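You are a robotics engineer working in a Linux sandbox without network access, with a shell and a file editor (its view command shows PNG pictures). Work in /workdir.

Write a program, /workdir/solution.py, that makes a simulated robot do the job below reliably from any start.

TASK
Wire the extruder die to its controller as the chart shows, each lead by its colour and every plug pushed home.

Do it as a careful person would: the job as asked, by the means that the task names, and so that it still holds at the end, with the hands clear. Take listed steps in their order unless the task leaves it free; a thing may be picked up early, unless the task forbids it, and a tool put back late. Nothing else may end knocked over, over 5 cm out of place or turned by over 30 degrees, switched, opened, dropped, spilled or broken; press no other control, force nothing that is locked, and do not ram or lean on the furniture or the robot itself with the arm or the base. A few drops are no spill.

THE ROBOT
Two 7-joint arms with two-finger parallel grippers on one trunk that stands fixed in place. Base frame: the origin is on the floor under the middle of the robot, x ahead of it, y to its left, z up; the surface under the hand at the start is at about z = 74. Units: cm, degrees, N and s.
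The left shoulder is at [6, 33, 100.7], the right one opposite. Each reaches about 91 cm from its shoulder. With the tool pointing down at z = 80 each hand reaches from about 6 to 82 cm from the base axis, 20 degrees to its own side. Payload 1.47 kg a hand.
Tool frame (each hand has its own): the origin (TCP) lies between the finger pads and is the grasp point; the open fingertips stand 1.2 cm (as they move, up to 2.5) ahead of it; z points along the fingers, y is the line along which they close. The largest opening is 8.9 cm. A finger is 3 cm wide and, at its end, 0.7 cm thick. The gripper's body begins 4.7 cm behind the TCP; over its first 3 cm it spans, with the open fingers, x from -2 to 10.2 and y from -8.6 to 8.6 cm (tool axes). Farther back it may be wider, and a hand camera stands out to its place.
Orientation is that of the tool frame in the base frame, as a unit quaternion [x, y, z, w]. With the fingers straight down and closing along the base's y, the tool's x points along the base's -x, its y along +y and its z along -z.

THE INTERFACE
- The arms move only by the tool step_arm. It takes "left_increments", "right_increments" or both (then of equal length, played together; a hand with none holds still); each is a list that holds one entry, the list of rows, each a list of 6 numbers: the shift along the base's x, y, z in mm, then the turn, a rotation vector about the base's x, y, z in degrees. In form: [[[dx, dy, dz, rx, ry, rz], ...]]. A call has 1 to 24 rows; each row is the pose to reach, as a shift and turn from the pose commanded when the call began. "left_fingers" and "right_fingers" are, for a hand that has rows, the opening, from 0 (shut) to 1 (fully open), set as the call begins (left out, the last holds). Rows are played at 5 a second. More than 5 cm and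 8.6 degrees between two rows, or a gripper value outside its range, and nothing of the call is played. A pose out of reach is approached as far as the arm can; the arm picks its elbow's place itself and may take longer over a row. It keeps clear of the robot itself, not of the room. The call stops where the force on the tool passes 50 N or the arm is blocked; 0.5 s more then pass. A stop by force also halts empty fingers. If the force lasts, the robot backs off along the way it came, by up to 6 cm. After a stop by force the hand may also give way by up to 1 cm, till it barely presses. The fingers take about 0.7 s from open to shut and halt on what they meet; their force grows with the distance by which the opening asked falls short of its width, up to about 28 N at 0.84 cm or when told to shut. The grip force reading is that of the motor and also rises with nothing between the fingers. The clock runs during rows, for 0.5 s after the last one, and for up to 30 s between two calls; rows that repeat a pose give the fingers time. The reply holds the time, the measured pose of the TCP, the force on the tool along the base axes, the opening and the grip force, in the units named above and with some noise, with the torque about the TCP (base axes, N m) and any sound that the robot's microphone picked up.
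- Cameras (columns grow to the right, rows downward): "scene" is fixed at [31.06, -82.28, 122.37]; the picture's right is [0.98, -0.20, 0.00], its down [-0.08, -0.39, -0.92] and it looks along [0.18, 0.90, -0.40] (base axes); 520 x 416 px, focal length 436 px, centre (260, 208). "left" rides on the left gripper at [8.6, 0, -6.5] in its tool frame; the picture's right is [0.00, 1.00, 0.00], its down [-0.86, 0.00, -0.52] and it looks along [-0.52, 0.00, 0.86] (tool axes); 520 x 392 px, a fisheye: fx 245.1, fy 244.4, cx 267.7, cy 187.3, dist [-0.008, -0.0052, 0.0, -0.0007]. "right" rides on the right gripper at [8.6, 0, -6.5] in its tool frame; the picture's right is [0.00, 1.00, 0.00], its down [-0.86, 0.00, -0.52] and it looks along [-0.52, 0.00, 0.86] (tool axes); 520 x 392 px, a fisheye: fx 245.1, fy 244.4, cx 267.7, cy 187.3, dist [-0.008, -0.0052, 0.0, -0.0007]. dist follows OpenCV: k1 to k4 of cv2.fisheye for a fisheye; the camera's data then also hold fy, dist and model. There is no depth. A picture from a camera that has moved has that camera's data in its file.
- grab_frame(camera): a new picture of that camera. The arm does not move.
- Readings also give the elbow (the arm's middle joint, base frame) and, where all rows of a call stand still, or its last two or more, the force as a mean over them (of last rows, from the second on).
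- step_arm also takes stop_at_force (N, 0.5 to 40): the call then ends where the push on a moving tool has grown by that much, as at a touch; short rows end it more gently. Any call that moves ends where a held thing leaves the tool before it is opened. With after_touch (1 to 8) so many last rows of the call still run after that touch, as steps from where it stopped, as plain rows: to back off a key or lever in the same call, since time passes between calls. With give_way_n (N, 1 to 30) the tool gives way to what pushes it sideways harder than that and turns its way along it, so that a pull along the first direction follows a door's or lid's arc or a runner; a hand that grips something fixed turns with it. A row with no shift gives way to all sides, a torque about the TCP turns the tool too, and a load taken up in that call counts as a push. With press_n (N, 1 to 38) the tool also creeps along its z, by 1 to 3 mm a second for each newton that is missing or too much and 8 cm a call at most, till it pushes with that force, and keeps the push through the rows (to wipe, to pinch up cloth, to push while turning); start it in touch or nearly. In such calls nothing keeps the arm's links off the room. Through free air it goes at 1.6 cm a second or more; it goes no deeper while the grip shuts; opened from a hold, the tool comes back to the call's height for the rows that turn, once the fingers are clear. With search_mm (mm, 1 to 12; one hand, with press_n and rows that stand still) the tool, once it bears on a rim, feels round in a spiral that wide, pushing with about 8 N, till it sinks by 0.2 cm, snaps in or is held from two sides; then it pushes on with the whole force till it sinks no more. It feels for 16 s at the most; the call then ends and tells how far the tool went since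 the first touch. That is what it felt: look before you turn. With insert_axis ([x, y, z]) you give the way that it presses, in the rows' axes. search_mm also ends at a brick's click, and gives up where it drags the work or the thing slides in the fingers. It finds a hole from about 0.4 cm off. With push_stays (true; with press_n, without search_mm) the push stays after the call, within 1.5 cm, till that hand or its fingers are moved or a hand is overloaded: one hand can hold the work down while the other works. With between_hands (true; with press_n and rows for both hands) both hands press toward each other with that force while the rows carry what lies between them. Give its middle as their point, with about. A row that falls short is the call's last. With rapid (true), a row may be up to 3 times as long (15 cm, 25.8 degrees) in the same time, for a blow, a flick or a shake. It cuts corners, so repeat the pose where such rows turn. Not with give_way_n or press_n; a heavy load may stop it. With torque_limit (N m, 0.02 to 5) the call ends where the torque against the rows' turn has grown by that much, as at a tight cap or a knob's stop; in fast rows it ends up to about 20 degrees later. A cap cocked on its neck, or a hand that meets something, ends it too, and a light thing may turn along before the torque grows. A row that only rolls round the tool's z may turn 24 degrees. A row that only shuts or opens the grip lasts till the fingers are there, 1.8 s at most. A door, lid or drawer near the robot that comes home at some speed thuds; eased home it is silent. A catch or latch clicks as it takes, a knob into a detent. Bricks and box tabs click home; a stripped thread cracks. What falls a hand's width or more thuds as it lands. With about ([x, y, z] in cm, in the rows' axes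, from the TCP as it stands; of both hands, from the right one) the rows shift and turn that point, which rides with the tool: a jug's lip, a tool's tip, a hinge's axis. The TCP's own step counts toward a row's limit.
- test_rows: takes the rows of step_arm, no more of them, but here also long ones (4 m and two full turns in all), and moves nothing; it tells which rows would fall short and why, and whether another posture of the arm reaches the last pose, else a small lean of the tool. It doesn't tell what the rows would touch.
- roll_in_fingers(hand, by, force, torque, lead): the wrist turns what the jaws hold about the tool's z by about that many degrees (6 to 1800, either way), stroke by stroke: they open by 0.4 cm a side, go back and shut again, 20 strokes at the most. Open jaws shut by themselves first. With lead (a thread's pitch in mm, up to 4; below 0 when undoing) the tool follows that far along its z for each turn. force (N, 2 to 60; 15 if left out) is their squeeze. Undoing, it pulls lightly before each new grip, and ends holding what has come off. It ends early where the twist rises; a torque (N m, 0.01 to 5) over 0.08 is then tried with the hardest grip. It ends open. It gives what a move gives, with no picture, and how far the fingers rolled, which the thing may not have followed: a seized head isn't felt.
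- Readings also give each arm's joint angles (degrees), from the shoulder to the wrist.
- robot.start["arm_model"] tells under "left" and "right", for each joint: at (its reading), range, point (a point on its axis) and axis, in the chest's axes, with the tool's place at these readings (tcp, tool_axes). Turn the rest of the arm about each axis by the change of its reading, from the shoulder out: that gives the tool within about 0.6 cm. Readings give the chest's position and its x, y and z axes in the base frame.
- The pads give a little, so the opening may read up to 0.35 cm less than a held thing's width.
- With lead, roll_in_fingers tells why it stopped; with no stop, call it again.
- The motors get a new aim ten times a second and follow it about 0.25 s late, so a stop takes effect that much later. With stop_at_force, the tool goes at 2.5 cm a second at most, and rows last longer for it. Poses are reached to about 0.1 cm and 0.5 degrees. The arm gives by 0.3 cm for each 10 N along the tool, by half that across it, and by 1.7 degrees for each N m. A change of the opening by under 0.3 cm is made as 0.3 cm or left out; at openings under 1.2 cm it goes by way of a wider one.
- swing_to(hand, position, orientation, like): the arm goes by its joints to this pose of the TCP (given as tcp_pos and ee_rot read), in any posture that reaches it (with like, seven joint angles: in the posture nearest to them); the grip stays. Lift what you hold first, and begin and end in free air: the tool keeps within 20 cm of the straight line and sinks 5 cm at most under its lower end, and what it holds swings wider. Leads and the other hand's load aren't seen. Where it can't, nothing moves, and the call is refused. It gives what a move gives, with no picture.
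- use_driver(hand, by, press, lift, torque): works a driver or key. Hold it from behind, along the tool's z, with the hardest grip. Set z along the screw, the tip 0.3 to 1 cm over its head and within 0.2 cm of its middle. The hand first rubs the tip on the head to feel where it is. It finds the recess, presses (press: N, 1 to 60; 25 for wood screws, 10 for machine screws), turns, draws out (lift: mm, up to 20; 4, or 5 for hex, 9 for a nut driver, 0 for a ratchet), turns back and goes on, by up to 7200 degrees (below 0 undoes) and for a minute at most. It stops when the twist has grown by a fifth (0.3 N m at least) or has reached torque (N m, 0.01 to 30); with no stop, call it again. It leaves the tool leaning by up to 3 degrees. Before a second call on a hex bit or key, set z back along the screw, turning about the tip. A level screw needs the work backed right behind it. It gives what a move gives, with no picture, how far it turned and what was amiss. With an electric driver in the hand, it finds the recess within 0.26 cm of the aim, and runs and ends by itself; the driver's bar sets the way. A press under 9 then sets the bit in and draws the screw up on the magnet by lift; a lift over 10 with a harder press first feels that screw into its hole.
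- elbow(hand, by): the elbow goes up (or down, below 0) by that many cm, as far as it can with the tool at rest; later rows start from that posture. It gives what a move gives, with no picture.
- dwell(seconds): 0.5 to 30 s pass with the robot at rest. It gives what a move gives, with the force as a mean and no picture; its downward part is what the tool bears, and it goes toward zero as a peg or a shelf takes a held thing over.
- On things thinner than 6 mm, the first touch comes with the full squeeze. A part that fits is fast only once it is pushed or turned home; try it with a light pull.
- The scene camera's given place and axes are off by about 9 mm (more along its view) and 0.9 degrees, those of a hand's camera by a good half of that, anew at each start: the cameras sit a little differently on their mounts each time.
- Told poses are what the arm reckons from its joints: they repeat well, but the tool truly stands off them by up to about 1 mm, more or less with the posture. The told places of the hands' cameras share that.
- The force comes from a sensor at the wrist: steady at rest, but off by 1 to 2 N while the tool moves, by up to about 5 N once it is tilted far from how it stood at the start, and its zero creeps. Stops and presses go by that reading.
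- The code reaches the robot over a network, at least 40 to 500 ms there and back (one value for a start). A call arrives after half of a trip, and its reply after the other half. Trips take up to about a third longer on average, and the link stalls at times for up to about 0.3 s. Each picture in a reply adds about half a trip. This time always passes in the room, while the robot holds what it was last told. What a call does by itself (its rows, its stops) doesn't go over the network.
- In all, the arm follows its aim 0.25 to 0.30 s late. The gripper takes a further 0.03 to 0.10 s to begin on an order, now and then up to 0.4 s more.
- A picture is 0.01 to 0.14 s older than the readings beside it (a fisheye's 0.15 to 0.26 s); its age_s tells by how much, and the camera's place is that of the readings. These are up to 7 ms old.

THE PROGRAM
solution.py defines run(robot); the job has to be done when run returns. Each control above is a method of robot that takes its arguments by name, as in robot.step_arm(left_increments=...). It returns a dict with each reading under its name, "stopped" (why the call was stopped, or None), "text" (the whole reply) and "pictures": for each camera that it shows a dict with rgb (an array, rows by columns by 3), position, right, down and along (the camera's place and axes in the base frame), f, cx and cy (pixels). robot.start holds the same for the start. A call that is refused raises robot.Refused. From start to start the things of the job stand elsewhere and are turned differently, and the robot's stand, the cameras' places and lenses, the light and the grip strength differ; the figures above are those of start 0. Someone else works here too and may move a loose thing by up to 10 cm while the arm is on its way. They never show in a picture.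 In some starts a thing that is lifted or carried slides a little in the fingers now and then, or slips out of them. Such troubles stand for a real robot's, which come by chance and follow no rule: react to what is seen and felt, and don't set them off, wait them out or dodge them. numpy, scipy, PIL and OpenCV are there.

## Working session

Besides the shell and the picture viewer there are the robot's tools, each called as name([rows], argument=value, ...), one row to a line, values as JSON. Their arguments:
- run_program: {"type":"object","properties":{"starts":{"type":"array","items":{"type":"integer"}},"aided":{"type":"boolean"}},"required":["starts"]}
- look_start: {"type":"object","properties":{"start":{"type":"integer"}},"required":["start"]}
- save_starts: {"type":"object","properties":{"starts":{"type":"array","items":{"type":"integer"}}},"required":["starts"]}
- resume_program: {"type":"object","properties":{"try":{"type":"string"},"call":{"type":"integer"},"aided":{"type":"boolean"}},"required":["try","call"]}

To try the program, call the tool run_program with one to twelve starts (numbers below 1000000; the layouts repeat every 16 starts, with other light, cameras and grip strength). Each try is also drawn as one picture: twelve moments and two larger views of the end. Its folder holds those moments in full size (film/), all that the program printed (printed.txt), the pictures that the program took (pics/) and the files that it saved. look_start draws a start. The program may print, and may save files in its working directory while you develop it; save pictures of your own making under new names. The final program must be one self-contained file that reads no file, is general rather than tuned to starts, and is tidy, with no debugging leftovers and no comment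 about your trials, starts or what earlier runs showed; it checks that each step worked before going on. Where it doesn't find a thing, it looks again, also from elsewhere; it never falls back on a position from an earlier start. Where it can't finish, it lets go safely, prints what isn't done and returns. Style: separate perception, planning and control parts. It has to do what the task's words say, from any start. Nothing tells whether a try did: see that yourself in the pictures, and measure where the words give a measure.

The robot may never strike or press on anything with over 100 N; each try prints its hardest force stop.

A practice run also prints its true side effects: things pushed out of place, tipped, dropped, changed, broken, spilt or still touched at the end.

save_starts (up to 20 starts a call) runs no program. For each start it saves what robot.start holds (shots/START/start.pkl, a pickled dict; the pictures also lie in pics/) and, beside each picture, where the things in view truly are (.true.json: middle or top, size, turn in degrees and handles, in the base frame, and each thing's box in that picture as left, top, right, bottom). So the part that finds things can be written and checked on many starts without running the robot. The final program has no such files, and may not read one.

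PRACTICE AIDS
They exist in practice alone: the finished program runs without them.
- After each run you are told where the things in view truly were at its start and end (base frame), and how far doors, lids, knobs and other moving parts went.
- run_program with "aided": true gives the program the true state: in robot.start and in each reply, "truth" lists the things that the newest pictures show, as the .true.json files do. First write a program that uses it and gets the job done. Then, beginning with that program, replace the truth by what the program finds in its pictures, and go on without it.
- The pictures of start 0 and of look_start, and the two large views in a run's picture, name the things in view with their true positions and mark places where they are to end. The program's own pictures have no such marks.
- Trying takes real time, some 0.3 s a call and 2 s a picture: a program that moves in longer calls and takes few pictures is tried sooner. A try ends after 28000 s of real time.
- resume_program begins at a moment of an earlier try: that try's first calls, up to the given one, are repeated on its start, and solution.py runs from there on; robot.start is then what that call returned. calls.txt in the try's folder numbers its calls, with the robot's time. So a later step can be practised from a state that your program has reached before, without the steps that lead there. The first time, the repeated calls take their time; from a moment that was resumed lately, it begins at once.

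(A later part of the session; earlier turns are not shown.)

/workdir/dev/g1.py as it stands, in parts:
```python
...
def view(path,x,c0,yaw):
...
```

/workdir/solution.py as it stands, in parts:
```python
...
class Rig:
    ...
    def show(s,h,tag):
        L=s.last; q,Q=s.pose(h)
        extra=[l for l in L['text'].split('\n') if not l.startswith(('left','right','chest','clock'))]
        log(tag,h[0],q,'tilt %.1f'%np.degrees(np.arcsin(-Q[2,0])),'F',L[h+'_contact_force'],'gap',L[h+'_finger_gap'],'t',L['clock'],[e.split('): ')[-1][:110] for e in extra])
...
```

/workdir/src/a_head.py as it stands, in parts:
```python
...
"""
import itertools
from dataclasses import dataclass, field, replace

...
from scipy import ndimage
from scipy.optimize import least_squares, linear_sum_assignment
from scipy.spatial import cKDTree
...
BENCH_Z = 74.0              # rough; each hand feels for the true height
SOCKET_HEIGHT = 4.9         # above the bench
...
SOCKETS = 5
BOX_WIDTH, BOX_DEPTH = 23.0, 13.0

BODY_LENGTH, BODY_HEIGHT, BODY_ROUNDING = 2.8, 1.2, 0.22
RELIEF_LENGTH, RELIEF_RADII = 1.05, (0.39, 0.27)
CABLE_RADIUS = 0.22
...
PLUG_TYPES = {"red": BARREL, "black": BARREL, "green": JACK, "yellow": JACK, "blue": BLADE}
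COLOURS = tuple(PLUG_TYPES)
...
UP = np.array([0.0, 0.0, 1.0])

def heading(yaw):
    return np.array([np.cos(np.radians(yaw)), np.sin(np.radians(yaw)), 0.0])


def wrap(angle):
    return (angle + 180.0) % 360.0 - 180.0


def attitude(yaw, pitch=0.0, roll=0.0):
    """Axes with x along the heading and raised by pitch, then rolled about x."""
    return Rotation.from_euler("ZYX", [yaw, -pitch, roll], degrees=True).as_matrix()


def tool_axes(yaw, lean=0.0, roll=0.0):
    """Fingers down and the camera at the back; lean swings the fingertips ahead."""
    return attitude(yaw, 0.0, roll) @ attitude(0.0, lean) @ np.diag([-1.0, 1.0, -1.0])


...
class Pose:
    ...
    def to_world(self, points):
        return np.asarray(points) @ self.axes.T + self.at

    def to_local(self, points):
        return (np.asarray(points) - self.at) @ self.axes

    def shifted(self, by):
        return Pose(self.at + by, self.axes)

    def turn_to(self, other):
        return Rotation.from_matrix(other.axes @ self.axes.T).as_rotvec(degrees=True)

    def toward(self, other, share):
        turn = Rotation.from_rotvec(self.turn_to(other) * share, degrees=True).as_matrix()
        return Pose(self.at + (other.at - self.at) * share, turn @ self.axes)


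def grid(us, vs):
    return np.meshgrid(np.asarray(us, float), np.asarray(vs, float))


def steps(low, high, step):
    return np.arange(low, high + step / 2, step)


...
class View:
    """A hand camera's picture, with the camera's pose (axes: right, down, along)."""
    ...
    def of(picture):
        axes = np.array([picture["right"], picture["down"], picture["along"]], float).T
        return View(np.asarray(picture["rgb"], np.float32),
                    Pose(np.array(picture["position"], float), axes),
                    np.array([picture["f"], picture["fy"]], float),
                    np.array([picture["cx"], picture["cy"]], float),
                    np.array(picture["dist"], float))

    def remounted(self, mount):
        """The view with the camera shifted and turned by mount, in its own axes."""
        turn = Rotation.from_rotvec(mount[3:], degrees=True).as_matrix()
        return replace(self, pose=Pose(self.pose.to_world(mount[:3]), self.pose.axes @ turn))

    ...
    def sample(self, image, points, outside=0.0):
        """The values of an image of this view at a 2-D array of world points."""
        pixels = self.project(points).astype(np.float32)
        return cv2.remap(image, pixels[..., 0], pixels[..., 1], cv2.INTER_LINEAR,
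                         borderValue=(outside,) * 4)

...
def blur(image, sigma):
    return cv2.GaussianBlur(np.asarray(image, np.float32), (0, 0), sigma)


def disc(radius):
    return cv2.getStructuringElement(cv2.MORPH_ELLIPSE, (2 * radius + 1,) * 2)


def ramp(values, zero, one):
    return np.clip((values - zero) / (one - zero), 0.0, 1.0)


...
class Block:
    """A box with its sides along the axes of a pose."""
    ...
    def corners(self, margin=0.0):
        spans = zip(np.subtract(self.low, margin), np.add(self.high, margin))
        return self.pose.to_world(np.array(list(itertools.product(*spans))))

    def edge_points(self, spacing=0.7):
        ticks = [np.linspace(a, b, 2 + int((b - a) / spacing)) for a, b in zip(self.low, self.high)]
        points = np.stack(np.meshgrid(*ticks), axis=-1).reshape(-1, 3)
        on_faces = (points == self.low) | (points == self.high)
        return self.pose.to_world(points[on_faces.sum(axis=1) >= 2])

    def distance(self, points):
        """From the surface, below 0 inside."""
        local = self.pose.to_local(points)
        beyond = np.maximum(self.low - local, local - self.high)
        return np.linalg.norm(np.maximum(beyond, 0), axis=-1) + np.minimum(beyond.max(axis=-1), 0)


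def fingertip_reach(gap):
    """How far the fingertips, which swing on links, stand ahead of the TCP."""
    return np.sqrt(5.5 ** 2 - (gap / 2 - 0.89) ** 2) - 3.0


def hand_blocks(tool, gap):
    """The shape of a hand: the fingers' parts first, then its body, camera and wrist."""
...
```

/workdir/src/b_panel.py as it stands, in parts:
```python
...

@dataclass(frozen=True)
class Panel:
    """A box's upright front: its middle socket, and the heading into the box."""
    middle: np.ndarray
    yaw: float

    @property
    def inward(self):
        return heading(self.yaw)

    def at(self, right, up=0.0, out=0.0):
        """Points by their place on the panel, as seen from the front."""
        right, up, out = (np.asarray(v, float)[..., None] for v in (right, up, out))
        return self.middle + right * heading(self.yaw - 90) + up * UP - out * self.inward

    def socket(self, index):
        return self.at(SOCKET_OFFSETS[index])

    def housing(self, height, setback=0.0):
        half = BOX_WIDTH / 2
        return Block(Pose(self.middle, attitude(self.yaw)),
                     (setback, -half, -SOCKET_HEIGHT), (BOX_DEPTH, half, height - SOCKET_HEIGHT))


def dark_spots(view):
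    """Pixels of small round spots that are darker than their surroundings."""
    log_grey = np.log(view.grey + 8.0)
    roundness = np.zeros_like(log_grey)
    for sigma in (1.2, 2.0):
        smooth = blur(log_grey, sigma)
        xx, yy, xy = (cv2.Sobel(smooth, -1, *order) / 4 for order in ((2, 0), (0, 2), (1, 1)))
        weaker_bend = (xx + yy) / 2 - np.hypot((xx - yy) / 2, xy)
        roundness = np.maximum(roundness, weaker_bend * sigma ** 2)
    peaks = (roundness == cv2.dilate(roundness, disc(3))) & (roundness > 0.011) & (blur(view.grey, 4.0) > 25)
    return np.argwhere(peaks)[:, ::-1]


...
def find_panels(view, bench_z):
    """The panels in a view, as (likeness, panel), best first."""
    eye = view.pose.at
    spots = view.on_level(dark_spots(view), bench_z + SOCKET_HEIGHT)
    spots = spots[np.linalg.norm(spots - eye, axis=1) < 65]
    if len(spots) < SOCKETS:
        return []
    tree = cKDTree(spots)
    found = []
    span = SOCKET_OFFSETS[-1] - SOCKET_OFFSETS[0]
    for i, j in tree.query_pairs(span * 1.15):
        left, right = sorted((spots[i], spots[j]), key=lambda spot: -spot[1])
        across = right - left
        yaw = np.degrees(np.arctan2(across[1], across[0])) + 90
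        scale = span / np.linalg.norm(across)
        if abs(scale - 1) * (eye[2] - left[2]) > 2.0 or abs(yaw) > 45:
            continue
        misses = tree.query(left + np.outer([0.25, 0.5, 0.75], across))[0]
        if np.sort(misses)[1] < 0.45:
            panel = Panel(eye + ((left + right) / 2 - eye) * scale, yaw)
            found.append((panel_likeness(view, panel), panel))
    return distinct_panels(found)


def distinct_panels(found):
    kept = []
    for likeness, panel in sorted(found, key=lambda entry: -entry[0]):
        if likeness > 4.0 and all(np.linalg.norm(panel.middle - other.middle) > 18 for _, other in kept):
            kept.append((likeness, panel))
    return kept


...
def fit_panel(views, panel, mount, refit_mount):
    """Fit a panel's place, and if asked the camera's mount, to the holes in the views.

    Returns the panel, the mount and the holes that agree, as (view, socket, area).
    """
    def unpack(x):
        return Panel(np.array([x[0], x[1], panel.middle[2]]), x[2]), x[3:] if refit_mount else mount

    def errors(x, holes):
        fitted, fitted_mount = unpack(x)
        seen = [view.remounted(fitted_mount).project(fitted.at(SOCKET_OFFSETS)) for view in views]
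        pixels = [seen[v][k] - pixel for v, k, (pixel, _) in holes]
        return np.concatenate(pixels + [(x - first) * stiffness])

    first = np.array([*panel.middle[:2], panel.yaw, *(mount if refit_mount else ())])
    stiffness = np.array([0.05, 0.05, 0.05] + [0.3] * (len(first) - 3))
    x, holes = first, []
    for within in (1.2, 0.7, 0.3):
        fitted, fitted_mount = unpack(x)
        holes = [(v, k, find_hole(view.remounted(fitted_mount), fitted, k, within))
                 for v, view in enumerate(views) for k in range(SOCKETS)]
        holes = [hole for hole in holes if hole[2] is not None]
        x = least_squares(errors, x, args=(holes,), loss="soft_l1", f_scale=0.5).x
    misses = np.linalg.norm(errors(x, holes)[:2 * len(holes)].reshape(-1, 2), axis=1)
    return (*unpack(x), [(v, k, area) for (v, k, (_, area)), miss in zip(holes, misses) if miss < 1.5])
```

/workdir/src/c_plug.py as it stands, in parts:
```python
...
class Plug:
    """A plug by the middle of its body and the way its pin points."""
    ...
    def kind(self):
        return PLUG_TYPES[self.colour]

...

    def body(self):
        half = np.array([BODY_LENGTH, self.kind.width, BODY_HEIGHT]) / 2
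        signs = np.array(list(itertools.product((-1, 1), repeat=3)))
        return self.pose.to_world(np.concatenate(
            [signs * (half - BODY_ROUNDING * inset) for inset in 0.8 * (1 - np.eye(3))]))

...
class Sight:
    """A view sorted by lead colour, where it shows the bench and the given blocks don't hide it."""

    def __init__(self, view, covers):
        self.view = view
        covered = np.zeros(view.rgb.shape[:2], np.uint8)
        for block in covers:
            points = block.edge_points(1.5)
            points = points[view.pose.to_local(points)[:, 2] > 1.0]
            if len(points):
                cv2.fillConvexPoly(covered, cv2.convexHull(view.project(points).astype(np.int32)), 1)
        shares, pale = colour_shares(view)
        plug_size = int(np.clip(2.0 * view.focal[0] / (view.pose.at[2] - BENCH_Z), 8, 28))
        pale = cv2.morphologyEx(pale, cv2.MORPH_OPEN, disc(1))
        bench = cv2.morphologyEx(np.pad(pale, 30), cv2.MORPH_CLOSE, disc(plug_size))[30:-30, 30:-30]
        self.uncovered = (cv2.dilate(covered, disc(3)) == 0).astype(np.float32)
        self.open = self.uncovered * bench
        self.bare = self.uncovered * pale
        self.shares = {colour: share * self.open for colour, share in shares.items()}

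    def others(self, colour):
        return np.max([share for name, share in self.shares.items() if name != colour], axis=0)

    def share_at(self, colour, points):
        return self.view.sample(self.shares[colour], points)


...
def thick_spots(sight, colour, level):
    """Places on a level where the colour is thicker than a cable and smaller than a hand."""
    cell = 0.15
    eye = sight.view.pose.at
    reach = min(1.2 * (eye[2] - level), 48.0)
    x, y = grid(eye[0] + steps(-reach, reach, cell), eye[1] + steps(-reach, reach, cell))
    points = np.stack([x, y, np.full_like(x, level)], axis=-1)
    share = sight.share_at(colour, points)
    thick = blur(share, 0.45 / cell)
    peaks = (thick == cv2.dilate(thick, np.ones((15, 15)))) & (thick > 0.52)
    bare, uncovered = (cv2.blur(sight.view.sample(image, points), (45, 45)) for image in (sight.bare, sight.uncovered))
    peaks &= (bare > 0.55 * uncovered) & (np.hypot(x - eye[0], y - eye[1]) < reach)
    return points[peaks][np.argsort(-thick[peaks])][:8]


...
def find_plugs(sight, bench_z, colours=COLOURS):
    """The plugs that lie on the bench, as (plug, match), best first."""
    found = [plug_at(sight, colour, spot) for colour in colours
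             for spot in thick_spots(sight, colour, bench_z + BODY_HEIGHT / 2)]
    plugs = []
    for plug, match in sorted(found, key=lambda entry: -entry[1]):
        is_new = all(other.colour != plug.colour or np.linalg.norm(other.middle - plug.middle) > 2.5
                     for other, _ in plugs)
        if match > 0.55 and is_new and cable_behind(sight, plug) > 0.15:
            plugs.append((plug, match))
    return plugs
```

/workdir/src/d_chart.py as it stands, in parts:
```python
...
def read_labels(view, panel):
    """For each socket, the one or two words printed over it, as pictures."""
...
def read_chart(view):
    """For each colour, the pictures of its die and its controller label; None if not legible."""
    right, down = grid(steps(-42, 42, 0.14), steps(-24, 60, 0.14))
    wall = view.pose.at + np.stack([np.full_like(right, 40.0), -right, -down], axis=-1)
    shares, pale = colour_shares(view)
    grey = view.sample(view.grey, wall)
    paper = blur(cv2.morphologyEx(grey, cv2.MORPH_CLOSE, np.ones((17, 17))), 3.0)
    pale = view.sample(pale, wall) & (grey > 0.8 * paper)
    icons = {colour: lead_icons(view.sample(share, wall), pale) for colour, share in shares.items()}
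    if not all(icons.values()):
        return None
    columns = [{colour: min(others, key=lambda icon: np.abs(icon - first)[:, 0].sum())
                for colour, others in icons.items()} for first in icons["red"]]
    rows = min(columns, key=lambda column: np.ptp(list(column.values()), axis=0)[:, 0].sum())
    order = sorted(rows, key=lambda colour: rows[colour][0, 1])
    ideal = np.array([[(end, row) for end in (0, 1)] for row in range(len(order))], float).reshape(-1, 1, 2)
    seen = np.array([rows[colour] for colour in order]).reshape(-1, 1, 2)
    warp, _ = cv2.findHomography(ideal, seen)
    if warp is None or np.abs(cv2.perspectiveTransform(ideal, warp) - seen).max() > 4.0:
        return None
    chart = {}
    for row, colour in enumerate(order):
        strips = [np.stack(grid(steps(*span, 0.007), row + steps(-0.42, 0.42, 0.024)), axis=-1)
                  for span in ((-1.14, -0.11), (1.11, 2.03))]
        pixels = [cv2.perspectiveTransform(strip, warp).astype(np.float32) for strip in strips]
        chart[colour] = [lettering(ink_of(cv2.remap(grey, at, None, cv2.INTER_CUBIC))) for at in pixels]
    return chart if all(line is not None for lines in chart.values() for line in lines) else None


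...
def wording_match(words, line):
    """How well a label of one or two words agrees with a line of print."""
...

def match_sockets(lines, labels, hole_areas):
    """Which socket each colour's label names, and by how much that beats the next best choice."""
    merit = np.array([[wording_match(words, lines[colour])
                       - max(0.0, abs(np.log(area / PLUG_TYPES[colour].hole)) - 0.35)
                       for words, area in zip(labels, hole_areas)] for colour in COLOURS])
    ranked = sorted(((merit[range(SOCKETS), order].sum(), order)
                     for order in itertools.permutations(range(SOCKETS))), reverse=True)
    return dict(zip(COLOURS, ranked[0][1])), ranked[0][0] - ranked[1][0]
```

```bash
cd /workdir
python3 - <<'EOF'
p='/workdir/src/a_head.py'
s=open(p).read()
s=s.replace('''    def edge_points(self, spacing=0.7):
        ticks = [np.linspace(a, b, 2 + int((b - a) / spacing)) for a, b in zip(self.low, self.high)]
        points = np.stack(np.meshgrid(*ticks), axis=-1).reshape(-1, 3)
        on_faces = (points == self.low) | (points == self.high)
        return self.pose.to_world(points[on_faces.sum(axis=1) >= 2])
''','''    def surface(self, spacing):
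        ticks = [np.linspace(a, b, 2 + int((b - a) / spacing)) for a, b in zip(self.low, self.high)]
        points = np.stack(np.meshgrid(*ticks), axis=-1).reshape(-1, 3)
        return self.pose.to_world(points[((points == self.low) | (points == self.high)).any(axis=1)])
''')
s=s.replace('''    def shifted(self, by):''','''    def carrying(self, local):
        """A pose given in this one's frame, in the base frame."""
        return Pose(self.to_world(local.at), self.axes @ local.axes)

    def inverse(self):
        return Pose(-self.at @ self.axes, self.axes.T)

    def shifted(self, by):''')
s=s.replace('''def wrap(angle):''','''def yaw_of(direction):
    return np.degrees(np.arctan2(direction[1], direction[0]))


def wrap(angle):''')
s=s.replace('''def grid(us, vs):''','''def poses_along(waypoints, stride, turn=8.0):
    """Poses from the first waypoint (left out) through the others, in steps of limited size."""
    poses = []
    for start, end in zip(waypoints, waypoints[1:]):
        count = 1 + int(max(distance(start.at, end.at) / stride, np.linalg.norm(start.turn_to(end)) / turn))
        poses += [start.toward(end, k / count) for k in range(1, count + 1)]
    return poses


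def grid(us, vs):''')
s=s.replace('''def heading(yaw):''','''def distance(first, second):
    return np.linalg.norm(np.subtract(first, second), axis=-1)


def heading(yaw):''')
s=s.replace("import itertools\n","import functools\nimport itertools\n").replace("least_squares, linear_sum_assignment","least_squares")
s=s.replace("BOX_WIDTH, BOX_DEPTH = 23.0, 13.0","BOX_WIDTH, BOX_DEPTH, BOX_HEIGHT = 23.0, 13.0, 14.4\nTOP_HEIGHT, TOP_SETBACK = 24.0, 2.2     # the die's barrel and sensor\nLEAD_LENGTH = 52.0")
open(p,'w').write(s)

p='/workdir/src/b_panel.py'
s=open(p).read()
a=s.index('    def housing'); b=s.index('def dark_spots')
s=s[:a]+'''    def housing(self):
        """Blocks that hold either kind of box."""
        return [Block(Pose(self.middle, attitude(self.yaw)), (setback, -BOX_WIDTH / 2, -SOCKET_HEIGHT),
                      (BOX_DEPTH, BOX_WIDTH / 2, height - SOCKET_HEIGHT))
                for setback, height in ((0.0, BOX_HEIGHT), (TOP_SETBACK, TOP_HEIGHT))]


'''+s[b:]
s=s.replace("np.degrees(np.arctan2(across[1], across[0])) + 90","yaw_of(across) + 90")
open(p,'w').write(s)

p='/workdir/src/c_plug.py'
s=open(p).read()
s=s.replace("block.edge_points(1.5)","block.surface(2.0)")
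s=s.replace('''        self.uncovered = (cv2.dilate(covered, disc(3)) == 0).astype(np.float32)
        self.open = self.uncovered * bench
        self.bare = self.uncovered * pale
''','''        self.open = (cv2.dilate(covered, disc(3)) == 0).astype(np.float32)
        self.bench = self.open * bench
        self.bare = self.open * pale
''')
s=s.replace('''    """A view sorted by lead colour, where it shows the bench and the given blocks don't hide it."""''','''    """A view sorted into lead colours and bare bench, but for what the given blocks cover."""''')
s=s.replace('''    share = sight.share_at(colour, points)
    thick''','''    share = sight.view.sample(sight.shares[colour] * sight.bench, points)
    thick''')
s=s.replace("bare, uncovered = (cv2.blur(sight.view.sample(image, points), (45, 45)) for image in (sight.bare, sight.uncovered))","bare, visible = (cv2.blur(sight.view.sample(image, points), (45, 45)) for image in (sight.bare, sight.open))").replace("0.55 * uncovered","0.55 * visible")
s=s.replace('''    def body(self):''','''    def block(self):
        half = np.array([BODY_LENGTH, self.kind.width, BODY_HEIGHT]) / 2
        return Block(self.pose, tuple(-half - [RELIEF_LENGTH / 2, 0, 0]), tuple(half + [self.kind.pin / 2, 0, 0]))

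    def body(self):''')
s+='''def trace_cable(sight, plug, bench_z, length=11.0, stride=0.5):
    """Poses on the cable behind a plug, each with its x along the cable toward the plug."""
    at, yaw = plug.pose.to_world([-BODY_LENGTH / 2 - RELIEF_LENGTH, 0, 0]), plug.yaw
    at[2] = bench_z + CABLE_RADIUS + 0.1
    trace = []
    for _ in range(int(length / stride)):
        turns = steps(-24, 24, 3)
        ahead = at - np.array([heading(yaw + turn) for turn in turns])[:, None] * steps(0.3, 1.5, 0.2)[:, None]
        support = blur(sight.share_at(plug.colour, ahead).mean(axis=1)[None], 1.5)[0]
        if support.max() < 0.2:
            break
        yaw += turns[support.argmax()]
        at = at - stride * heading(yaw)
        trace.append(Pose(at, attitude(yaw)))
    return trace


'''
s=s.replace("    return plugs\ndef trace","    return plugs\n\n\ndef trace")
open(p,'w').write(s)
EOF
cat > src/e_plan.py <<'EOF'
# ----------------------------------------------------------------------------
# Planning
# ----------------------------------------------------------------------------
LEAN = 14.0                 # keeps the gripper's body off the box while plugging in
GRIP_SETBACK = 0.5          # of the fingertips' middle behind the middle of the plug's body
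OPEN_GAP = 8.88
INWARD_TURN, OUTWARD_TURN = 35.0, 185.0     # what the wrist allows, from facing ahead


@functools.lru_cache(maxsize=None)
def hand_surface(gap):
    blocks = hand_blocks(Pose(np.zeros(3), np.eye(3)), gap)
    return np.concatenate([block.surface(0.5 if k % 4 == 0 and k < 8 else 1.5) for k, block in enumerate(blocks)])


def clearance(tool, gap, obstacles):
    points = tool.to_world(hand_surface(round(float(gap), 1)))
    return min((block.distance(points).min() for block in obstacles), default=np.inf)


def made_clear(tool, gap, obstacles, way, margin=1.2):
    """The pose, shifted the given way as far as it takes to clear the obstacles."""
    for _ in range(40):
        if clearance(tool, gap, obstacles) >= margin:
            break
        tool = tool.shifted(way)
    return tool


def outward_yaw(yaw, outward):
    """A heading counted toward the hand's own side, in the range that its wrist turns through."""
    return wrap(yaw * outward - 90) + 90


def tool_yaw(tool):
    return yaw_of(tool.axes[:, 1]) - 90


def route(start, goal, gap, obstacles, outward, lift=0.0):
    """Waypoints from start to goal that keep the hand off the boxes; lift raises those between."""
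    turn = outward * (outward_yaw(tool_yaw(goal), outward) - outward_yaw(tool_yaw(start), outward))
    margin = min(1.5, *(clearance(end, gap, obstacles) - 0.2 for end in (start, goal)))
    for back, up in ((0, 0), (3, 0), (6, 0), (3, 6), (10, 3), (6, 14), (16, 6), (8, 28)):
        aside = np.array([-back, 0.0, up + lift])
        first, last = start.shifted(aside), goal.shifted(aside)
        between = [first, last] if aside.any() else []
        if abs(turn) > 140:
            halfway = Pose((first.at + last.at) / 2, attitude(turn / 2) @ start.axes)
            between.insert(len(between) // 2, halfway)
        if all(clearance(pose, gap, obstacles) >= margin for pose in poses_along([start, *between, goal], 2.0, 10.0)):
            break
    return [*between, goal]


def facing(panel, back, up, lean, turn=0.0, right=0.0):
    """A pose from which the hand's camera sees a panel."""
    return Pose(panel.at(right, up, back), tool_axes(panel.yaw + turn, lean))


def overlooking(place, height):
    """A pose from which the hand's camera sees the bench all round a place on it."""
    return Pose(place + [7.0, 0.0, height], tool_axes(0.0, -13.0))


@dataclass(frozen=True)
class Grip:
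    tool: Pose
    gap: float              # of the fingers on the way in
    width: float            # of what they take
    exact: bool             # the plug can be plugged in from this grip
    cost: float = 0.0


def fingers_round(place, yaw, lean, roll, gap, lowest):
    """The tool's pose with the fingertips on both sides of a place and down to a height."""
    axes = tool_axes(yaw, lean, roll)
    tool = Pose(place - axes[:, 2] * fingertip_reach(gap), axes)
    tips = hand_blocks(tool, gap)[0:8:4]
    slide = attitude(yaw, 0.0, roll)[:, 2]
    return tool.shifted(slide * (lowest - min(tip.corners()[:, 2].min() for tip in tips)) / slide[2])


def exact_grip(plug, gap):
    """The grip that leaves a plug's front free and leans away from its socket."""
    place = plug.middle - GRIP_SETBACK * heading(plug.yaw)
    tool = fingers_round(place, plug.yaw, LEAN, 0.0, gap, plug.middle[2] - BODY_HEIGHT / 2 + 0.12)
    return Grip(tool, gap, plug.kind.width, True)


def clutter(sight, colour, grip, level):
    """The area of other leads, or of unseen bench, that the closing fingers sweep."""
    reach = grip.gap / 2 + 0.85
    x, y = grid(steps(-1.6, 1.6, 0.1), steps(-reach, reach, 0.1))
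    points = grip.tool.to_world(np.stack([x, y, np.full_like(x, fingertip_reach(grip.gap))], axis=-1))
    points[..., 2] = level
    foreign = np.maximum(ramp(sight.others(colour), 0.3, 0.7), 0.3 * (1 - sight.bench))
    return sight.view.sample(foreign.astype(np.float32), points, 0.3).sum() * 0.01


def crossed_by(sight, plug, along):
    """The area of other leads that lie over a plug's body within a finger's width of a place on it."""
    x, y = grid(steps(max(along - 1.6, -2.2), min(along + 1.6, 1.3), 0.1), steps(-0.4, 0.4, 0.1))
    top = plug.pose.to_world(np.stack([x, y, np.where(x < -1.4, 0.3, 0.6)], axis=-1))
    return sight.view.sample(ramp(sight.others(plug.colour), 0.3, 0.7), top).sum() * 0.01


def exact_grips(sight, plug, bench_z):
    for cost, play in ((0.0, 1.3), (0.1, 0.8)):
        grip = exact_grip(plug, plug.kind.width + play)
        if clutter(sight, plug.colour, grip, bench_z + 0.3) < 0.12:
            yield replace(grip, cost=cost)


def rough_grips(sight, plug, bench_z):
    """Grips that only serve to lay a plug elsewhere: high on its body, or on its cable."""
    for roll, turn in itertools.product((0, -12, 12, -22, 22), (0, 180)):
        effort = 1.0 + abs(roll) / 40 + turn / 900
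        for along, lowest in itertools.product((0.0, -0.9, 0.9, -1.7, 1.7), (0.12, 0.52)):
            gap = plug.kind.width + (0.7 if roll else 1.1)
            if roll and lowest > 0.2:
                continue
            place = plug.pose.to_world([along, 0.0, 0.0])
            grip = Grip(fingers_round(place, plug.yaw + turn, 0.0, roll, gap, bench_z + lowest),
                        gap, plug.kind.width, False)
            swept = clutter(sight, plug.colour, grip, bench_z + 0.3) * (0.15 if lowest > 0.2 else 2.0)
            yield replace(grip, cost=effort + lowest + abs(along) / 4 + swept + 8 * crossed_by(sight, plug, along))
    for back, on_cable in enumerate(trace_cable(sight, plug, bench_z)[3::3]):
        for turn in (0, 180):
            tool = fingers_round(on_cable.at, yaw_of(on_cable.axes[:, 0]) + turn, 0.0, 0.0, 1.8, bench_z)
            grip = Grip(tool, 1.8, 2 * CABLE_RADIUS, False)
            yield replace(grip, cost=2.2 + back / 10 + 2 * clutter(sight, plug.colour, grip, bench_z + 0.3))


def choose_grip(sight, plug, bench_z, boxes, other_plugs, outward, failed):
    """The best grip on a plug that the hand can reach, or None; failed lists grips to be shunned."""
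    def is_free(grip):
        yaw = outward_yaw(tool_yaw(grip.tool), outward)
        way_in = (grip.tool, grip.tool.shifted(-3.0 * grip.tool.axes[:, 2]))
        return (-INWARD_TURN <= yaw <= (150.0 if grip.exact else OUTWARD_TURN)
                and all(clearance(tool, grip.gap, boxes) > 0.35 for tool in way_in)
                and clearance(grip.tool, grip.gap, [other.block() for other in other_plugs]) > 0.1)

    def burdened(grip):
        repeats = sum(old.exact == grip.exact and distance(old.tool.at, grip.tool.at) < 0.6 for old in failed)
        return replace(grip, cost=grip.cost + 1.5 * repeats)

    def best_of(grips):
        return next(filter(is_free, sorted(map(burdened, grips), key=lambda grip: grip.cost)), None)

    best = best_of(exact_grips(sight, plug, bench_z))
    if best is None or best.cost > 1.0:
        best = best_of([*exact_grips(sight, plug, bench_z), *rough_grips(sight, plug, bench_z)])
    return best


def clear_spot(sight, bench_z, near, boxes, own_colour=None, anchor=None):
    """A place with bare bench round it, close to near and within a lead's reach of the anchor."""
    cell = 0.25
    x, y = grid(near[0] + steps(-28, 28, cell), near[1] + steps(-28, 28, cell))
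    points = np.stack([x, y, np.full_like(x, bench_z)], axis=-1)
    taken = np.maximum(sight.others(own_colour), 1 - sight.bench)
    free = sight.view.sample(cv2.dilate(taken, disc(1)), points, 1.0) < 0.3
    room = cv2.distanceTransform(free.astype(np.uint8), cv2.DIST_L2, 5) * cell
    off_boxes = np.min([block.distance(points) for block in boxes], axis=0)
    merit = np.minimum(room, 4.0) - 0.07 * distance(points, near) - np.maximum(0.0, 9.0 - off_boxes)
    if anchor is not None:
        merit -= np.maximum(0.0, distance(points, anchor) - (LEAD_LENGTH - 10.0))
    return points.reshape(-1, 3)[merit.argmax()]


def seated_plug(panel, socket, colour):
    return Plug(colour, panel.socket(socket) - BODY_LENGTH / 2 * panel.inward, panel.yaw)


def urgency(plug, panels):
    """Plugs in front of the sockets go first, before plugged leads come to lie over them."""
    left, right = (panel.middle for panel in panels)
    beside = max(0.0, plug.middle[1] - left[1] - 10.0, right[1] - 10.0 - plug.middle[1])
    in_front = np.interp(plug.middle[1], [right[1], left[1]], [right[0], left[0]]) - plug.middle[0]
    return -(in_front + 0.7 * min(beside, 12.0)) / 30.0


EOF
cat > src/f_arm.py <<'EOF'
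# ----------------------------------------------------------------------------
# Control: one arm
# ----------------------------------------------------------------------------
class Setback(Exception):
    """A step didn't have the effect that it should have."""


class Arm:
    FAST, CARRYING, CAREFUL = 4.0, 2.0, 0.3     # cm for each row

    def __init__(self, robot, side):
        self.robot, self.side = robot, side
        self.outward = 1 if side == "left" else -1
        self.mount = np.zeros(6)
        self.bench_z = BENCH_Z
        self.holding = False
        self._read(robot.start)

    def _read(self, reply):
        self.pose = Pose(np.array(reply[self.side + "_tcp_pos"], float),
                         Rotation.from_quat(reply[self.side + "_ee_rot"]).as_matrix())
        self.gap = reply[self.side + "_finger_gap"]
        self.force = np.array(reply[self.side + "_contact_force"], float)

    def step(self, poses, gap=None, **options):
        """Play one row for each pose, and return the reply."""
        rows = [[*map(float, 10 * (pose.at - self.pose.at)), *map(float, self.pose.turn_to(pose))] for pose in poses]
        options[self.side + "_increments"] = [rows]
        if gap is not None:
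            options[self.side + "_fingers"] = float(min(1.0, gap / OPEN_GAP))
        try:
            reply = self.robot.step_arm(**options)
        except self.robot.Refused as refusal:
            raise Setback(f"a move was refused: {refusal}") from refusal
        self._read(reply)
        return reply

    def follow(self, waypoints, stride, gap=None, **options):
        """Go through the waypoints; returns why the move was stopped, or None."""
        legs = list(waypoints)
        while legs:
            poses = []
            while legs and len(poses) < 20:
                leg = poses_along([poses[-1] if poses else self.pose, legs[0]], stride)
                if len(poses) + len(leg) <= 20:
                    legs.pop(0)
                poses += leg[:20 - len(poses)]
            stopped = self.step(poses + poses[-1:], gap, **options)["stopped"]
            if stopped:
                return stopped
            if distance(self.pose.at, poses[-1].at) > 1.5 or np.linalg.norm(self.pose.turn_to(poses[-1])) > 12:
                return "it fell short"
        return None

    def go(self, waypoints, stride=FAST, gap=None):
        stopped = self.follow(waypoints, stride, gap)
        if stopped:
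            raise Setback(f"the {self.side} hand was stopped on its way: {stopped}")

    def travel(self, goal, obstacles, gap=None):
        self.go(route(self.pose, goal, max(self.gap, gap or 0.0), obstacles, self.outward), self.FAST, gap)

    def feel_toward(self, goal, force, stride=CAREFUL):
        """Go slowly to the goal or till a touch; returns how far short of it the hand is."""
        self.follow([goal], stride, stop_at_force=force)
        return distance(self.pose.at, goal.at)

    def set_fingers(self, gap):
        self.step([self.pose], gap)

    def look(self):
        """A picture from the hand's camera, with the camera's place as it is told."""
        return View.of(self.robot.grab_frame(camera=self.side)["pictures"][self.side])

    def blocks(self):
        return hand_blocks(self.pose, self.gap)

    def fingertip_height(self):
        return min(tip.corners()[:, 2].min() for tip in self.blocks()[0:8:4])


EOF
cat > src/g_job.py <<'EOF'
# ----------------------------------------------------------------------------
# Control: the job
# ----------------------------------------------------------------------------
@dataclass(eq=False)
class Station:
    """One box, with the arm that serves it."""
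    arm: Arm
    panel: Panel = None
    name: str = "box"
    labels: list = None
    hole_areas: list = None
    sockets: dict = field(default_factory=dict)         # colour: socket
    seated: set = field(default_factory=set)            # colours
    setbacks: dict = field(default_factory=lambda: dict.fromkeys(COLOURS, 0))
    overview: Sight = None

    def home_of(self, colour):
        return seated_plug(self.panel, self.sockets[colour], colour)


class Wiring:
    def __init__(self, robot):
        self.stations = [Station(Arm(robot, side)) for side in ("left", "right")]
        self.failed_grips = []
        self.phantoms = []

    def other(self, station):
        return self.stations[1 - self.stations.index(station)]

    def boxes(self):
        return [block for station in self.stations if station.panel for block in station.panel.housing()]

    def open_ends(self):
        return [(station, colour) for station in self.stations for colour in COLOURS if colour not in station.seated]

    def sight(self, arm, of_bench=True):
        covers = arm.blocks()[:9]
        if of_bench:
            covers += self.boxes()
            for station in self.stations:
                covers += [station.home_of(colour).block() for colour in station.seated]
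                covers += station.arm.blocks() if station.arm is not arm else []
        return Sight(arm.look().remounted(arm.mount), covers)

    def make_room(self, station, place):
        """Send the other hand aside if it is near a place where this one is to work."""
        idle = self.other(station).arm
        spare = (idle.pose.at[1] - place[1]) * idle.outward - 32.0
        if spare < 0:
            idle.travel(idle.pose.shifted([0.0, (2.0 - spare) * idle.outward, 0.0]), self.boxes())

    # --- getting to know the work place ---

    def find_boxes(self):
        found = []
        for x, shift in ((58, 0), (69, 0), (62, 14), (62, -14), (48, 0), (78, 0)):
            for station in self.stations:
                guess = Panel(np.array([x, 6.0 + shift + 17 * station.arm.outward, BENCH_Z + SOCKET_HEIGHT]), 0.0)
                pose = facing(guess, 15.0, 22.0, 18.0)
                self.make_room(station, pose.at)
                station.arm.travel(pose, [], OPEN_GAP)
                found += find_panels(station.arm.look(), BENCH_Z)
            panels = [panel for _, panel in distinct_panels(found)[:2]]
            if len(panels) == 2:
                for station, panel in zip(self.stations, sorted(panels, key=lambda panel: -panel.middle[1])):
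                    station.panel = panel
                return
        raise Setback("the die and the controller weren't both found")

    def overlook(self, station, shift=(0.0, 0.0)):
        arm = station.arm
        place = station.panel.middle + [shift[0] - 16.0, (9.0 + shift[1]) * arm.outward, -SOCKET_HEIGHT]
        pose = overlooking(place, 33.0)
        self.make_room(station, pose.at)
        if distance(arm.pose.at, pose.at) > 0.5:
            arm.travel(pose, self.boxes(), OPEN_GAP)
        station.overview = self.sight(arm)

    def feel_bench(self, station):
        """Touch a bare place, to know the bench's height as this arm reckons it."""
        arm = station.arm
        spot = clear_spot(station.overview, BENCH_Z, station.panel.at(-8.0 * arm.outward, 0.0, 14.0), self.boxes())
        above, below = (fingers_round(spot, 0.0, LEAN, 0.0, 1.4, BENCH_Z + height) for height in (1.5, -1.5))
        arm.go([above.shifted(12 * UP), above], gap=1.4)
        for _ in range(3):
            if arm.feel_toward(below, 3.0, 0.2) < 0.2:
                raise Setback("the bench wasn't felt")
            touched = arm.fingertip_height()
            if abs(touched - arm.bench_z) < 0.2:
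                break
            arm.bench_z = touched
            arm.go([arm.pose.shifted(0.5 * UP)])
        arm.bench_z = touched
        arm.go([above.shifted(8 * UP)])

    def measure_panel(self, station):
        """Fit the panel's place and the camera's mount to views from several sides; read the labels."""
        arm, views, holes = station.arm, [], []
        stances = ((14, 14, 20, 0), (9, 6, 48, 0), (7, 7, 15, -20), (6, 6, 15, 0), (8, 8, 15, 45))
        for back, up, lean, turn in stances:
            pose = facing(station.panel, back, up, lean, turn * arm.outward)
            pose = made_clear(pose, OPEN_GAP, self.boxes(), -station.panel.inward)
            arm.follow(route(arm.pose, pose, OPEN_GAP, self.boxes(), arm.outward), arm.FAST, OPEN_GAP)
            views.append(arm.look())
            panel = station.panel
            if len(holes) < 4:
                seen = [other for _, other in find_panels(views[-1], arm.bench_z)
                        if distance(other.middle, panel.middle) < 12]
                panel = seen[0] if seen else panel
                eye = views[-1].pose.at
                panel = replace(panel, middle=eye + (panel.middle - eye) * (eye[2] - arm.bench_z - SOCKET_HEIGHT)
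                                / (eye[2] - panel.middle[2]))
            station.panel, arm.mount, holes = fit_panel(views, panel, arm.mount, True)
        if len(holes) < 15 or len({socket for _, socket, _ in holes}) < SOCKETS:
            raise Setback(f"the sockets on the {arm.side} weren't made out")
        station.hole_areas = [np.median([area for _, k, area in holes if k == socket]) for socket in range(SOCKETS)]
        station.labels = read_labels(views[1].remounted(arm.mount), station.panel)

    def read_wiring(self):
        """Read the chart, and match its two columns of names with the labels on the boxes."""
        station = self.stations[1]
        middle = np.mean([each.panel.middle for each in self.stations], axis=0)
        for aside, ahead, lean in ((-6, -4, 55), (-20, -2, 55), (8, -2, 55), (-6, -10, 62), (-6, 4, 50)):
            pose = Pose(middle + [ahead, aside, 29.0], tool_axes(0.0, lean))
            self.make_room(station, pose.at)
            station.arm.travel(pose, self.boxes(), OPEN_GAP)
            chart = read_chart(station.arm.look().remounted(station.arm.mount))
            if chart is None:
                continue
            readings = [[match_sockets({colour: chart[colour][column] for colour in COLOURS}, each.labels, each.hole_areas)
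                         for column in (0, 1)] for each in self.stations]
            columns = max(((0, 1), (1, 0)), key=lambda pair: sum(readings[k][pair[k]].merit for k in (0, 1)))
            chosen = [readings[k][columns[k]] for k in (0, 1)]
            if min(reading.lead for reading in chosen) > 0.08:
                for each, reading, column in zip(self.stations, chosen, columns):
                    each.name, each.sockets = ("die", "controller")[column], reading.sockets
                return
        raise Setback("the chart couldn't be read")

    def prepare(self):
        self.find_boxes()
        for station in self.stations:
            self.overlook(station)
            self.make_room(station, station.panel.middle)
            retried(self.feel_bench, station)
            retried(self.measure_panel, station)
            self.overlook(station)
        self.read_wiring()

    # --- choosing the next plug ---

    def loose_plugs(self):
        """The plugs in the two overviews, each with the sight that shows it best."""
        found = [(plug, station.overview, match - distance(plug.middle, station.overview.view.pose.at) / 100)
                 for station in self.stations for plug, match in find_plugs(station.overview, station.arm.bench_z)]
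        plugs = []
        for plug, sight, _ in sorted(found, key=lambda entry: -entry[2]):
            known = self.phantoms + [other for other, _ in plugs]
            if all(other.colour != plug.colour or distance(other.middle, plug.middle) > 2.5 for other in known):
                plugs.append((plug, sight))
        return plugs

    def plug_for(self, station, colour, plugs):
        """Which of the loose plugs is the end of a lead that goes to this box, or None."""
        ends = [entry for entry in plugs if entry[0].colour == colour][:2]
        outward = station.arm.outward
        if ends and colour in self.other(station).seated:
            return ends[0]
        if len(ends) == 2:
            return max(ends, key=lambda entry: entry[0].middle[1] * outward)
        halfway = np.mean([each.panel.middle[1] for each in self.stations])
        if ends and (ends[0][0].pose.to_world([25.0, 0.0, 0.0])[1] - halfway) * outward > 0:
            return ends[0]
        return None

    def grip_for(self, station, plug, sight, plugs):
        others = [other for other in plugs if other.colour != plug.colour or distance(other.middle, plug.middle) > 2.5]
        others += [each.home_of(colour) for each in self.stations for colour in each.seated]
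        near = [other for other in others if distance(other.middle, plug.middle) < 22]
        arm = station.arm
        return choose_grip(sight, plug, arm.bench_z, self.boxes(), near, arm.outward, self.failed_grips)

    def next_plug(self):
        """The box and the plug to deal with next, or None if no plug that is wanted is found."""
        for shift in ((0, 0), (-12, 4), (8, 14), (0, -14), (-4, 24)):
            for station in self.stations:
                self.overlook(station, shift)
            plugs = self.loose_plugs()
            options = []
            for station, colour in self.open_ends():
                entry = self.plug_for(station, colour, plugs)
                grip = entry and self.grip_for(station, *entry, [plug for plug, _ in plugs])
                if grip:
                    merit = (urgency(entry[0], [each.panel for each in self.stations]) - grip.cost / 3
                             + 0.3 * (colour in self.other(station).seated) - 0.5 * station.setbacks[colour])
                    options.append((merit, station, entry[0], grip))
            if options:
                return max(options, key=lambda option: option[0])[1:]
        return None

    # --- handling a plug ---

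    def look_closely(self, station, plug, grip):
        """Look at a plug from just above, following it if it has moved; returns it and a grip on it."""
        arm = station.arm
        for _ in range(3):
            pose = Pose(plug.middle + 13.0 * UP, tool_axes(tool_yaw(grip.tool)))
            arm.travel(made_clear(pose, 2.9, self.boxes(), UP), self.boxes(), 2.9)
            sight = self.sight(arm)
            plugs = [other for other, _ in find_plugs(sight, arm.bench_z)]
            same = [other for other in plugs if other.colour == plug.colour and distance(other.middle, plug.middle) < 15]
            if not same:
                self.phantoms.append(plug)
                raise Setback(f"the {plug.colour} plug isn't where it was seen")
            expected, plug = plug, min(same, key=lambda other: distance(other.middle, plug.middle))
            grip = self.grip_for(station, plug, sight, plugs)
            if grip is None:
                raise Setback(f"there is no room to grip the {plug.colour} plug")
            if distance(plug.middle, expected.middle) < 3.0:
                break
        return plug, grip

    def take(self, arm, plug, grip):
        """Grip a plug; returns its pose in the hand."""
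        above = grip.tool.shifted(-1.6 * grip.tool.axes[:, 2])
        high = grip.tool.shifted(-6.0 * grip.tool.axes[:, 2])
        arm.go([*route(arm.pose, high, arm.gap, self.boxes(), arm.outward), above], 2.5, grip.gap)
        if arm.feel_toward(grip.tool, 4.0) > 0.3:
            self.failed_grips.append(grip)
            raise Setback(f"something is under the fingers at the {plug.colour} plug")
        arm.set_fingers(0.0)
        arm.holding = True
        if abs(arm.gap - grip.width) > (0.15 if grip.exact else 0.75) or arm.gap < 0.15:
            self.failed_grips.append(grip)
            raise Setback(f"the fingers closed to {arm.gap:.2f} cm at the {plug.colour} plug")
        middle = arm.pose.to_local(plug.middle) * [1, 0, 1]
        return Pose(middle, arm.pose.axes.T @ attitude(tool_yaw(arm.pose), plug.pitch))

    def carry(self, arm, goal, rise):
        """Lift what the hand holds and bring it down to the goal from rise above it."""
        width = arm.gap
        lifted = arm.pose.shifted(-2.5 * arm.pose.axes[:, 2])
        over = goal.shifted(rise * UP)
        lifted = lifted.shifted(max(0.0, over.at[2] - lifted.at[2]) * -arm.pose.axes[:, 2])
        arm.go([lifted, *route(lifted, over, width, self.boxes(), arm.outward), goal], arm.CARRYING)
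        if arm.gap < width - 0.25:
            raise Setback("the plug slipped out of the fingers")

    def lay_aside(self, station, colour, turn=0.0):
        """Lay what the hand holds on a bare part of the bench; returns how it was moved."""
        arm, start = station.arm, station.arm.pose
        other = self.other(station)
        anchor = other.home_of(colour).middle if colour in other.seated else None
        spot = clear_spot(station.overview, arm.bench_z, start.at, self.boxes(), colour, anchor)
        lean = np.degrees(np.arcsin(-start.axes[2, 0]))
        down = fingers_round(spot, tool_yaw(start) + turn, lean, 0.0, arm.gap, arm.bench_z + 0.12)
        self.make_room(station, spot)
        self.carry(arm, down.shifted(1.2 * UP), 1.5)
        arm.feel_toward(down, 3.0)
        moved = arm.pose.carrying(start.inverse())
        self.let_go(arm)
        return moved

    def let_go(self, arm):
        arm.set_fingers(min(arm.gap + 1.1, OPEN_GAP))
        arm.holding = False
        arm.go([arm.pose.shifted(-5.0 * arm.pose.axes[:, 2])], 1.5)

    def is_fast(self, arm, inward):
        """Whether the held plug stays in its socket under a light pull."""
        start = arm.pose.at
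        arm.feel_toward(arm.pose.shifted(-0.6 * inward), 4.0, 0.06)
        return (start - arm.pose.at) @ inward < 0.3

    def push_home(self, station, colour, held):
        """Feel the held plug into its socket and press it home; returns whether it is fast."""
        arm, inward = station.arm, station.panel.inward
        tip = arm.pose.carrying(held).to_world([BODY_LENGTH / 2 + PLUG_TYPES[colour].pin, 0.0, 0.0])
        reply = arm.step([arm.pose] * 3, press_n=24.0, search_mm=5.0, insert_axis=inward.tolist(),
                         about=(tip - arm.pose.at).tolist())
        return "snap" in reply["text"] or (reply["stopped"] and self.is_fast(arm, inward))

    def plug_in(self, station, colour, held):
        arm, inward = station.arm, station.panel.inward
        home = station.home_of(colour).pose.carrying(held.inverse())
        before = home.shifted(-(PLUG_TYPES[colour].pin + 0.3) * inward)
        self.make_room(station, home.at)
        self.carry(arm, before.shifted(-2.0 * inward), 2.5)
        arm.feel_toward(before, 5.0)
        if not self.push_home(station, colour, held):
            arm.go([before.shifted(-2.5 * inward)], 1.0)
            raise Setback(f"the {colour} plug didn't go into the {station.name}")
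        self.let_go(arm)
        station.seated.add(colour)

    def connect(self, station, plug, grip):
        arm = station.arm
        self.make_room(station, plug.middle)
        plug, grip = self.look_closely(station, plug, grip)
        held = self.take(arm, plug, grip)
        if grip.exact:
            self.plug_in(station, plug.colour, held)
        else:
            self.lay_aside(station, plug.colour)

    def recover(self, station, colour):
        """After a setback: lay down what the hand holds and lift it clear."""
        arm = station.arm
        try:
            if arm.holding and arm.gap > 0.15 and arm.fingertip_height() > arm.bench_z + 1.0:
                self.lay_aside(station, colour)
        except Setback as setback:
            print(f"While laying the {colour} plug down, {setback}.")
        if arm.holding or arm.fingertip_height() < arm.bench_z + 3.0:
            self.let_go(arm)

    def wire(self):
        for _ in range(45):
            choice = self.next_plug() if self.open_ends() else None
            if choice is None:
                break
            station, plug, grip = choice
            try:
                self.connect(station, plug, grip)
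                self.phantoms.clear()
            except Setback as setback:
                print(f"Trying again: {setback}.")
                station.setbacks[plug.colour] += 1
                self.recover(station, plug.colour)

    def withdraw(self):
        for station in self.stations:
            self.overlook(station)


def retried(action, *arguments, tries=3):
    for tries_left in reversed(range(tries)):
        try:
            return action(*arguments)
        except Setback as setback:
            if not tries_left:
                raise
            print(f"Trying again: {setback}.")


def run(robot):
    job = Wiring(robot)
    try:
        job.prepare()
        job.wire()
        job.withdraw()
    except Setback as setback:
        print(f"Stopping: {setback}.")
    for station, colour in job.open_ends():
        print(f"Not done: the {colour} lead isn't plugged into the {station.name} on the {station.arm.side}.")
EOF
python3 - <<'EOF'
p='/workdir/src/d_chart.py'
s=open(p).read()
a=s.index('def match_sockets')
s=s[:a]+'''@dataclass(frozen=True)
class Reading:
    sockets: dict           # colour: socket
    merit: float
    lead: float             # over the next best way to read it


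def match_sockets(lines, labels, hole_areas):
    """Which socket of a box each colour's line of the chart names."""
    merit = np.array([[wording_match(words, lines[colour])
                       - max(0.0, abs(np.log(area / PLUG_TYPES[colour].hole)) - 0.35)
                       for words, area in zip(labels, hole_areas)] for colour in COLOURS])
    (best, order), (second, _) = sorted(((merit[range(SOCKETS), order].sum(), order)
                                         for order in itertools.permutations(range(SOCKETS))), reverse=True)[:2]
    return Reading(dict(zip(COLOURS, order)), best, best - second)


'''
open(p,'w').write(s)
EOF
cat > dev/wrap.py <<'EOF'


# ======================= DEV WRAPPER (not in the final file) =======================
import pickle as _pk, traceback as _tb, time as _time
_LOG=open('log.txt','w',buffering=1)
_print=print
def log(*a): _print(*a,file=_LOG)
def print(*a): log('>>>',*a); _print(*[str(x)[:110] for x in a])
np.set_printoptions(precision=2,suppress=True,linewidth=200)
class _Proxy:
    def __init__(s,r): s.r=r; s.start=r.start; s.Refused=r.Refused; s.n=0; s.npic=0; s.truth=[]; s.clock=0
    def __getattr__(s,name):
        f=getattr(s.r,name)
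        def g(**k):
            R=f(**k); s.n+=1; s.clock=R.get('clock',s.clock)
            if R.get('truth'): s.truth=R['truth']
            if name=='grab_frame':
                s.npic+=1; c=k['camera']; p=dict(R['pictures'][c]); nm=f'v{s.n:03d}{c[0]}'
                cv2.imwrite(nm+'.png',p.pop('rgb')[...,::-1]); _pk.dump((p,R.get('truth')),open(nm+'.pk','wb')); s.lastpic=nm
                log(f'{s.n:3d} PIC {nm}')
            elif name=='step_arm':
                for h in ('left','right'):
                    if h+'_increments' in k:
                        Q=Rotation.from_quat(R[h+'_ee_rot']).as_matrix()
                        extra=[l.split('): ')[-1][:70] for l in R['text'].split('\n') if not l.startswith(('left','right','chest','clock'))]
                        o={a:b for a,b in k.items() if a in('stop_at_force','press_n','search_mm',h+'_fingers')}
                        log(f"{s.n:3d} t{R['clock']:.0f} {h[0]} n{len(k[h+'_increments'][0])}",' '.join(f'{a.split("_")[0 if "fing" not in a else 1][:4]}={b:.2g}' for a,b in o.items()),np.array(R[h+'_tcp_pos']),'y%.0f l%.1f'%(wrap(yaw_of(Q[:,1])-90),np.degrees(np.arcsin(-Q[2,0]))),'F',R[h+'_contact_force'],'g',R[h+'_finger_gap'],*extra)
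            return R
        return g
def _spy(cls,name,show):
    f=getattr(cls,name)
    def g(self,*a,**k):
        r=f(self,*a,**k)
        try: show(self,r,*a)
        except Exception: log(_tb.format_exc())
        return r
    setattr(cls,name,g)
def _P(p): return f'{p.colour} {p.middle} y{p.yaw:.0f} p{p.pitch:.0f}'
def _G(g): return g and f'{"EXACT" if g.exact else "rough"} gap{g.gap:.1f} w{g.width:.2f} c{g.cost:.2f} y{wrap(tool_yaw(g.tool)):.0f} roll{np.degrees(np.arcsin(g.tool.axes[2,1])):.0f} {g.tool.at}'
def _T(p):
    ts=[t for t in _R.truth if t['name']==p.colour+' plug']
    if not ts: return ''
    t=min(ts,key=lambda t:distance(t['centre'],p.middle)); y=t['yaw']+90
    m=np.array(t['centre'])+heading(y)*(1-p.kind.pin)/2
    return f'err {(p.middle-m)@attitude(p.yaw)} dy{wrap(p.yaw-y):.0f}'
_spy(Wiring,'next_plug',lambda s,r:log('=== NEXT',r and (r[0].name,_P(r[1]),_G(r[2]),_T(r[1]))))
_spy(Wiring,'look_closely',lambda s,r,*a:log('--- CLOSE',_P(r[0]),_G(r[1]),_T(r[0])))
_spy(Wiring,'loose_plugs',lambda s,r:log('    loose',' | '.join(f'{p.colour[:3]} {p.middle[0]:.0f},{p.middle[1]:.0f},{p.yaw:.0f}' for p,_ in sorted(r,key=lambda e:e[0].colour))))
_spy(Wiring,'feel_bench',lambda s,r,st:log('--- BENCH',st.arm.bench_z))
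_spy(Wiring,'measure_panel',lambda s,r,st:log('--- PANEL',st.panel,st.arm.mount,np.array(st.hole_areas)))
_spy(Wiring,'read_wiring',lambda s,r:(log('--- CHART',[(t.name,t.sockets) for t in s.stations]),_pk.dump([(t.panel.middle,t.panel.yaw,t.arm.mount,t.arm.bench_z,t.labels,t.hole_areas,t.sockets,t.name) for t in s.stations],open('cal.pk','wb'))))
_ms=match_sockets
def match_sockets(*a):
    r=_ms(*a); log('    reading %.2f %.2f'%(r.merit,r.lead)); return r
_ph=Wiring.push_home
def _push(self,st,colour,held):
    r=_ph(self,st,colour,held); p=st.arm.pose.carrying(held); h=st.home_of(colour).pose
    log('--- PUSH',st.name,colour,bool(r),'off',h.to_local(p.at),'turn',h.turn_to(p)@h.axes); return r
Wiring.push_home=_push
_run=run
def run(robot):
    global _R
    _R=_Proxy(robot); t=_time.time()
    try: _run(_R)
    except Exception: log(_tb.format_exc()); _print(_tb.format_exc()[-400:])
    log('END real %.0f s, clock %.0f, calls %d, pics %d'%(_time.time()-t,_R.clock,_R.n,_R.npic))
EOF
cat > dev/mk.sh <<'EOF'
#!/bin/sh
cd /workdir; cat src/*.py dev/wrap.py > solution.py; python3 -m py_compile solution.py && echo built dev
EOF
chmod +x dev/mk.sh; dev/mk.sh; df -h /workdir | tail -1; python3 -m pyflakes solution.py 2>&1 | head
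```

```text
built dev
/dev/vda        252G  1.8G   80G   3% /
python3.13: No module named pyflakes
```

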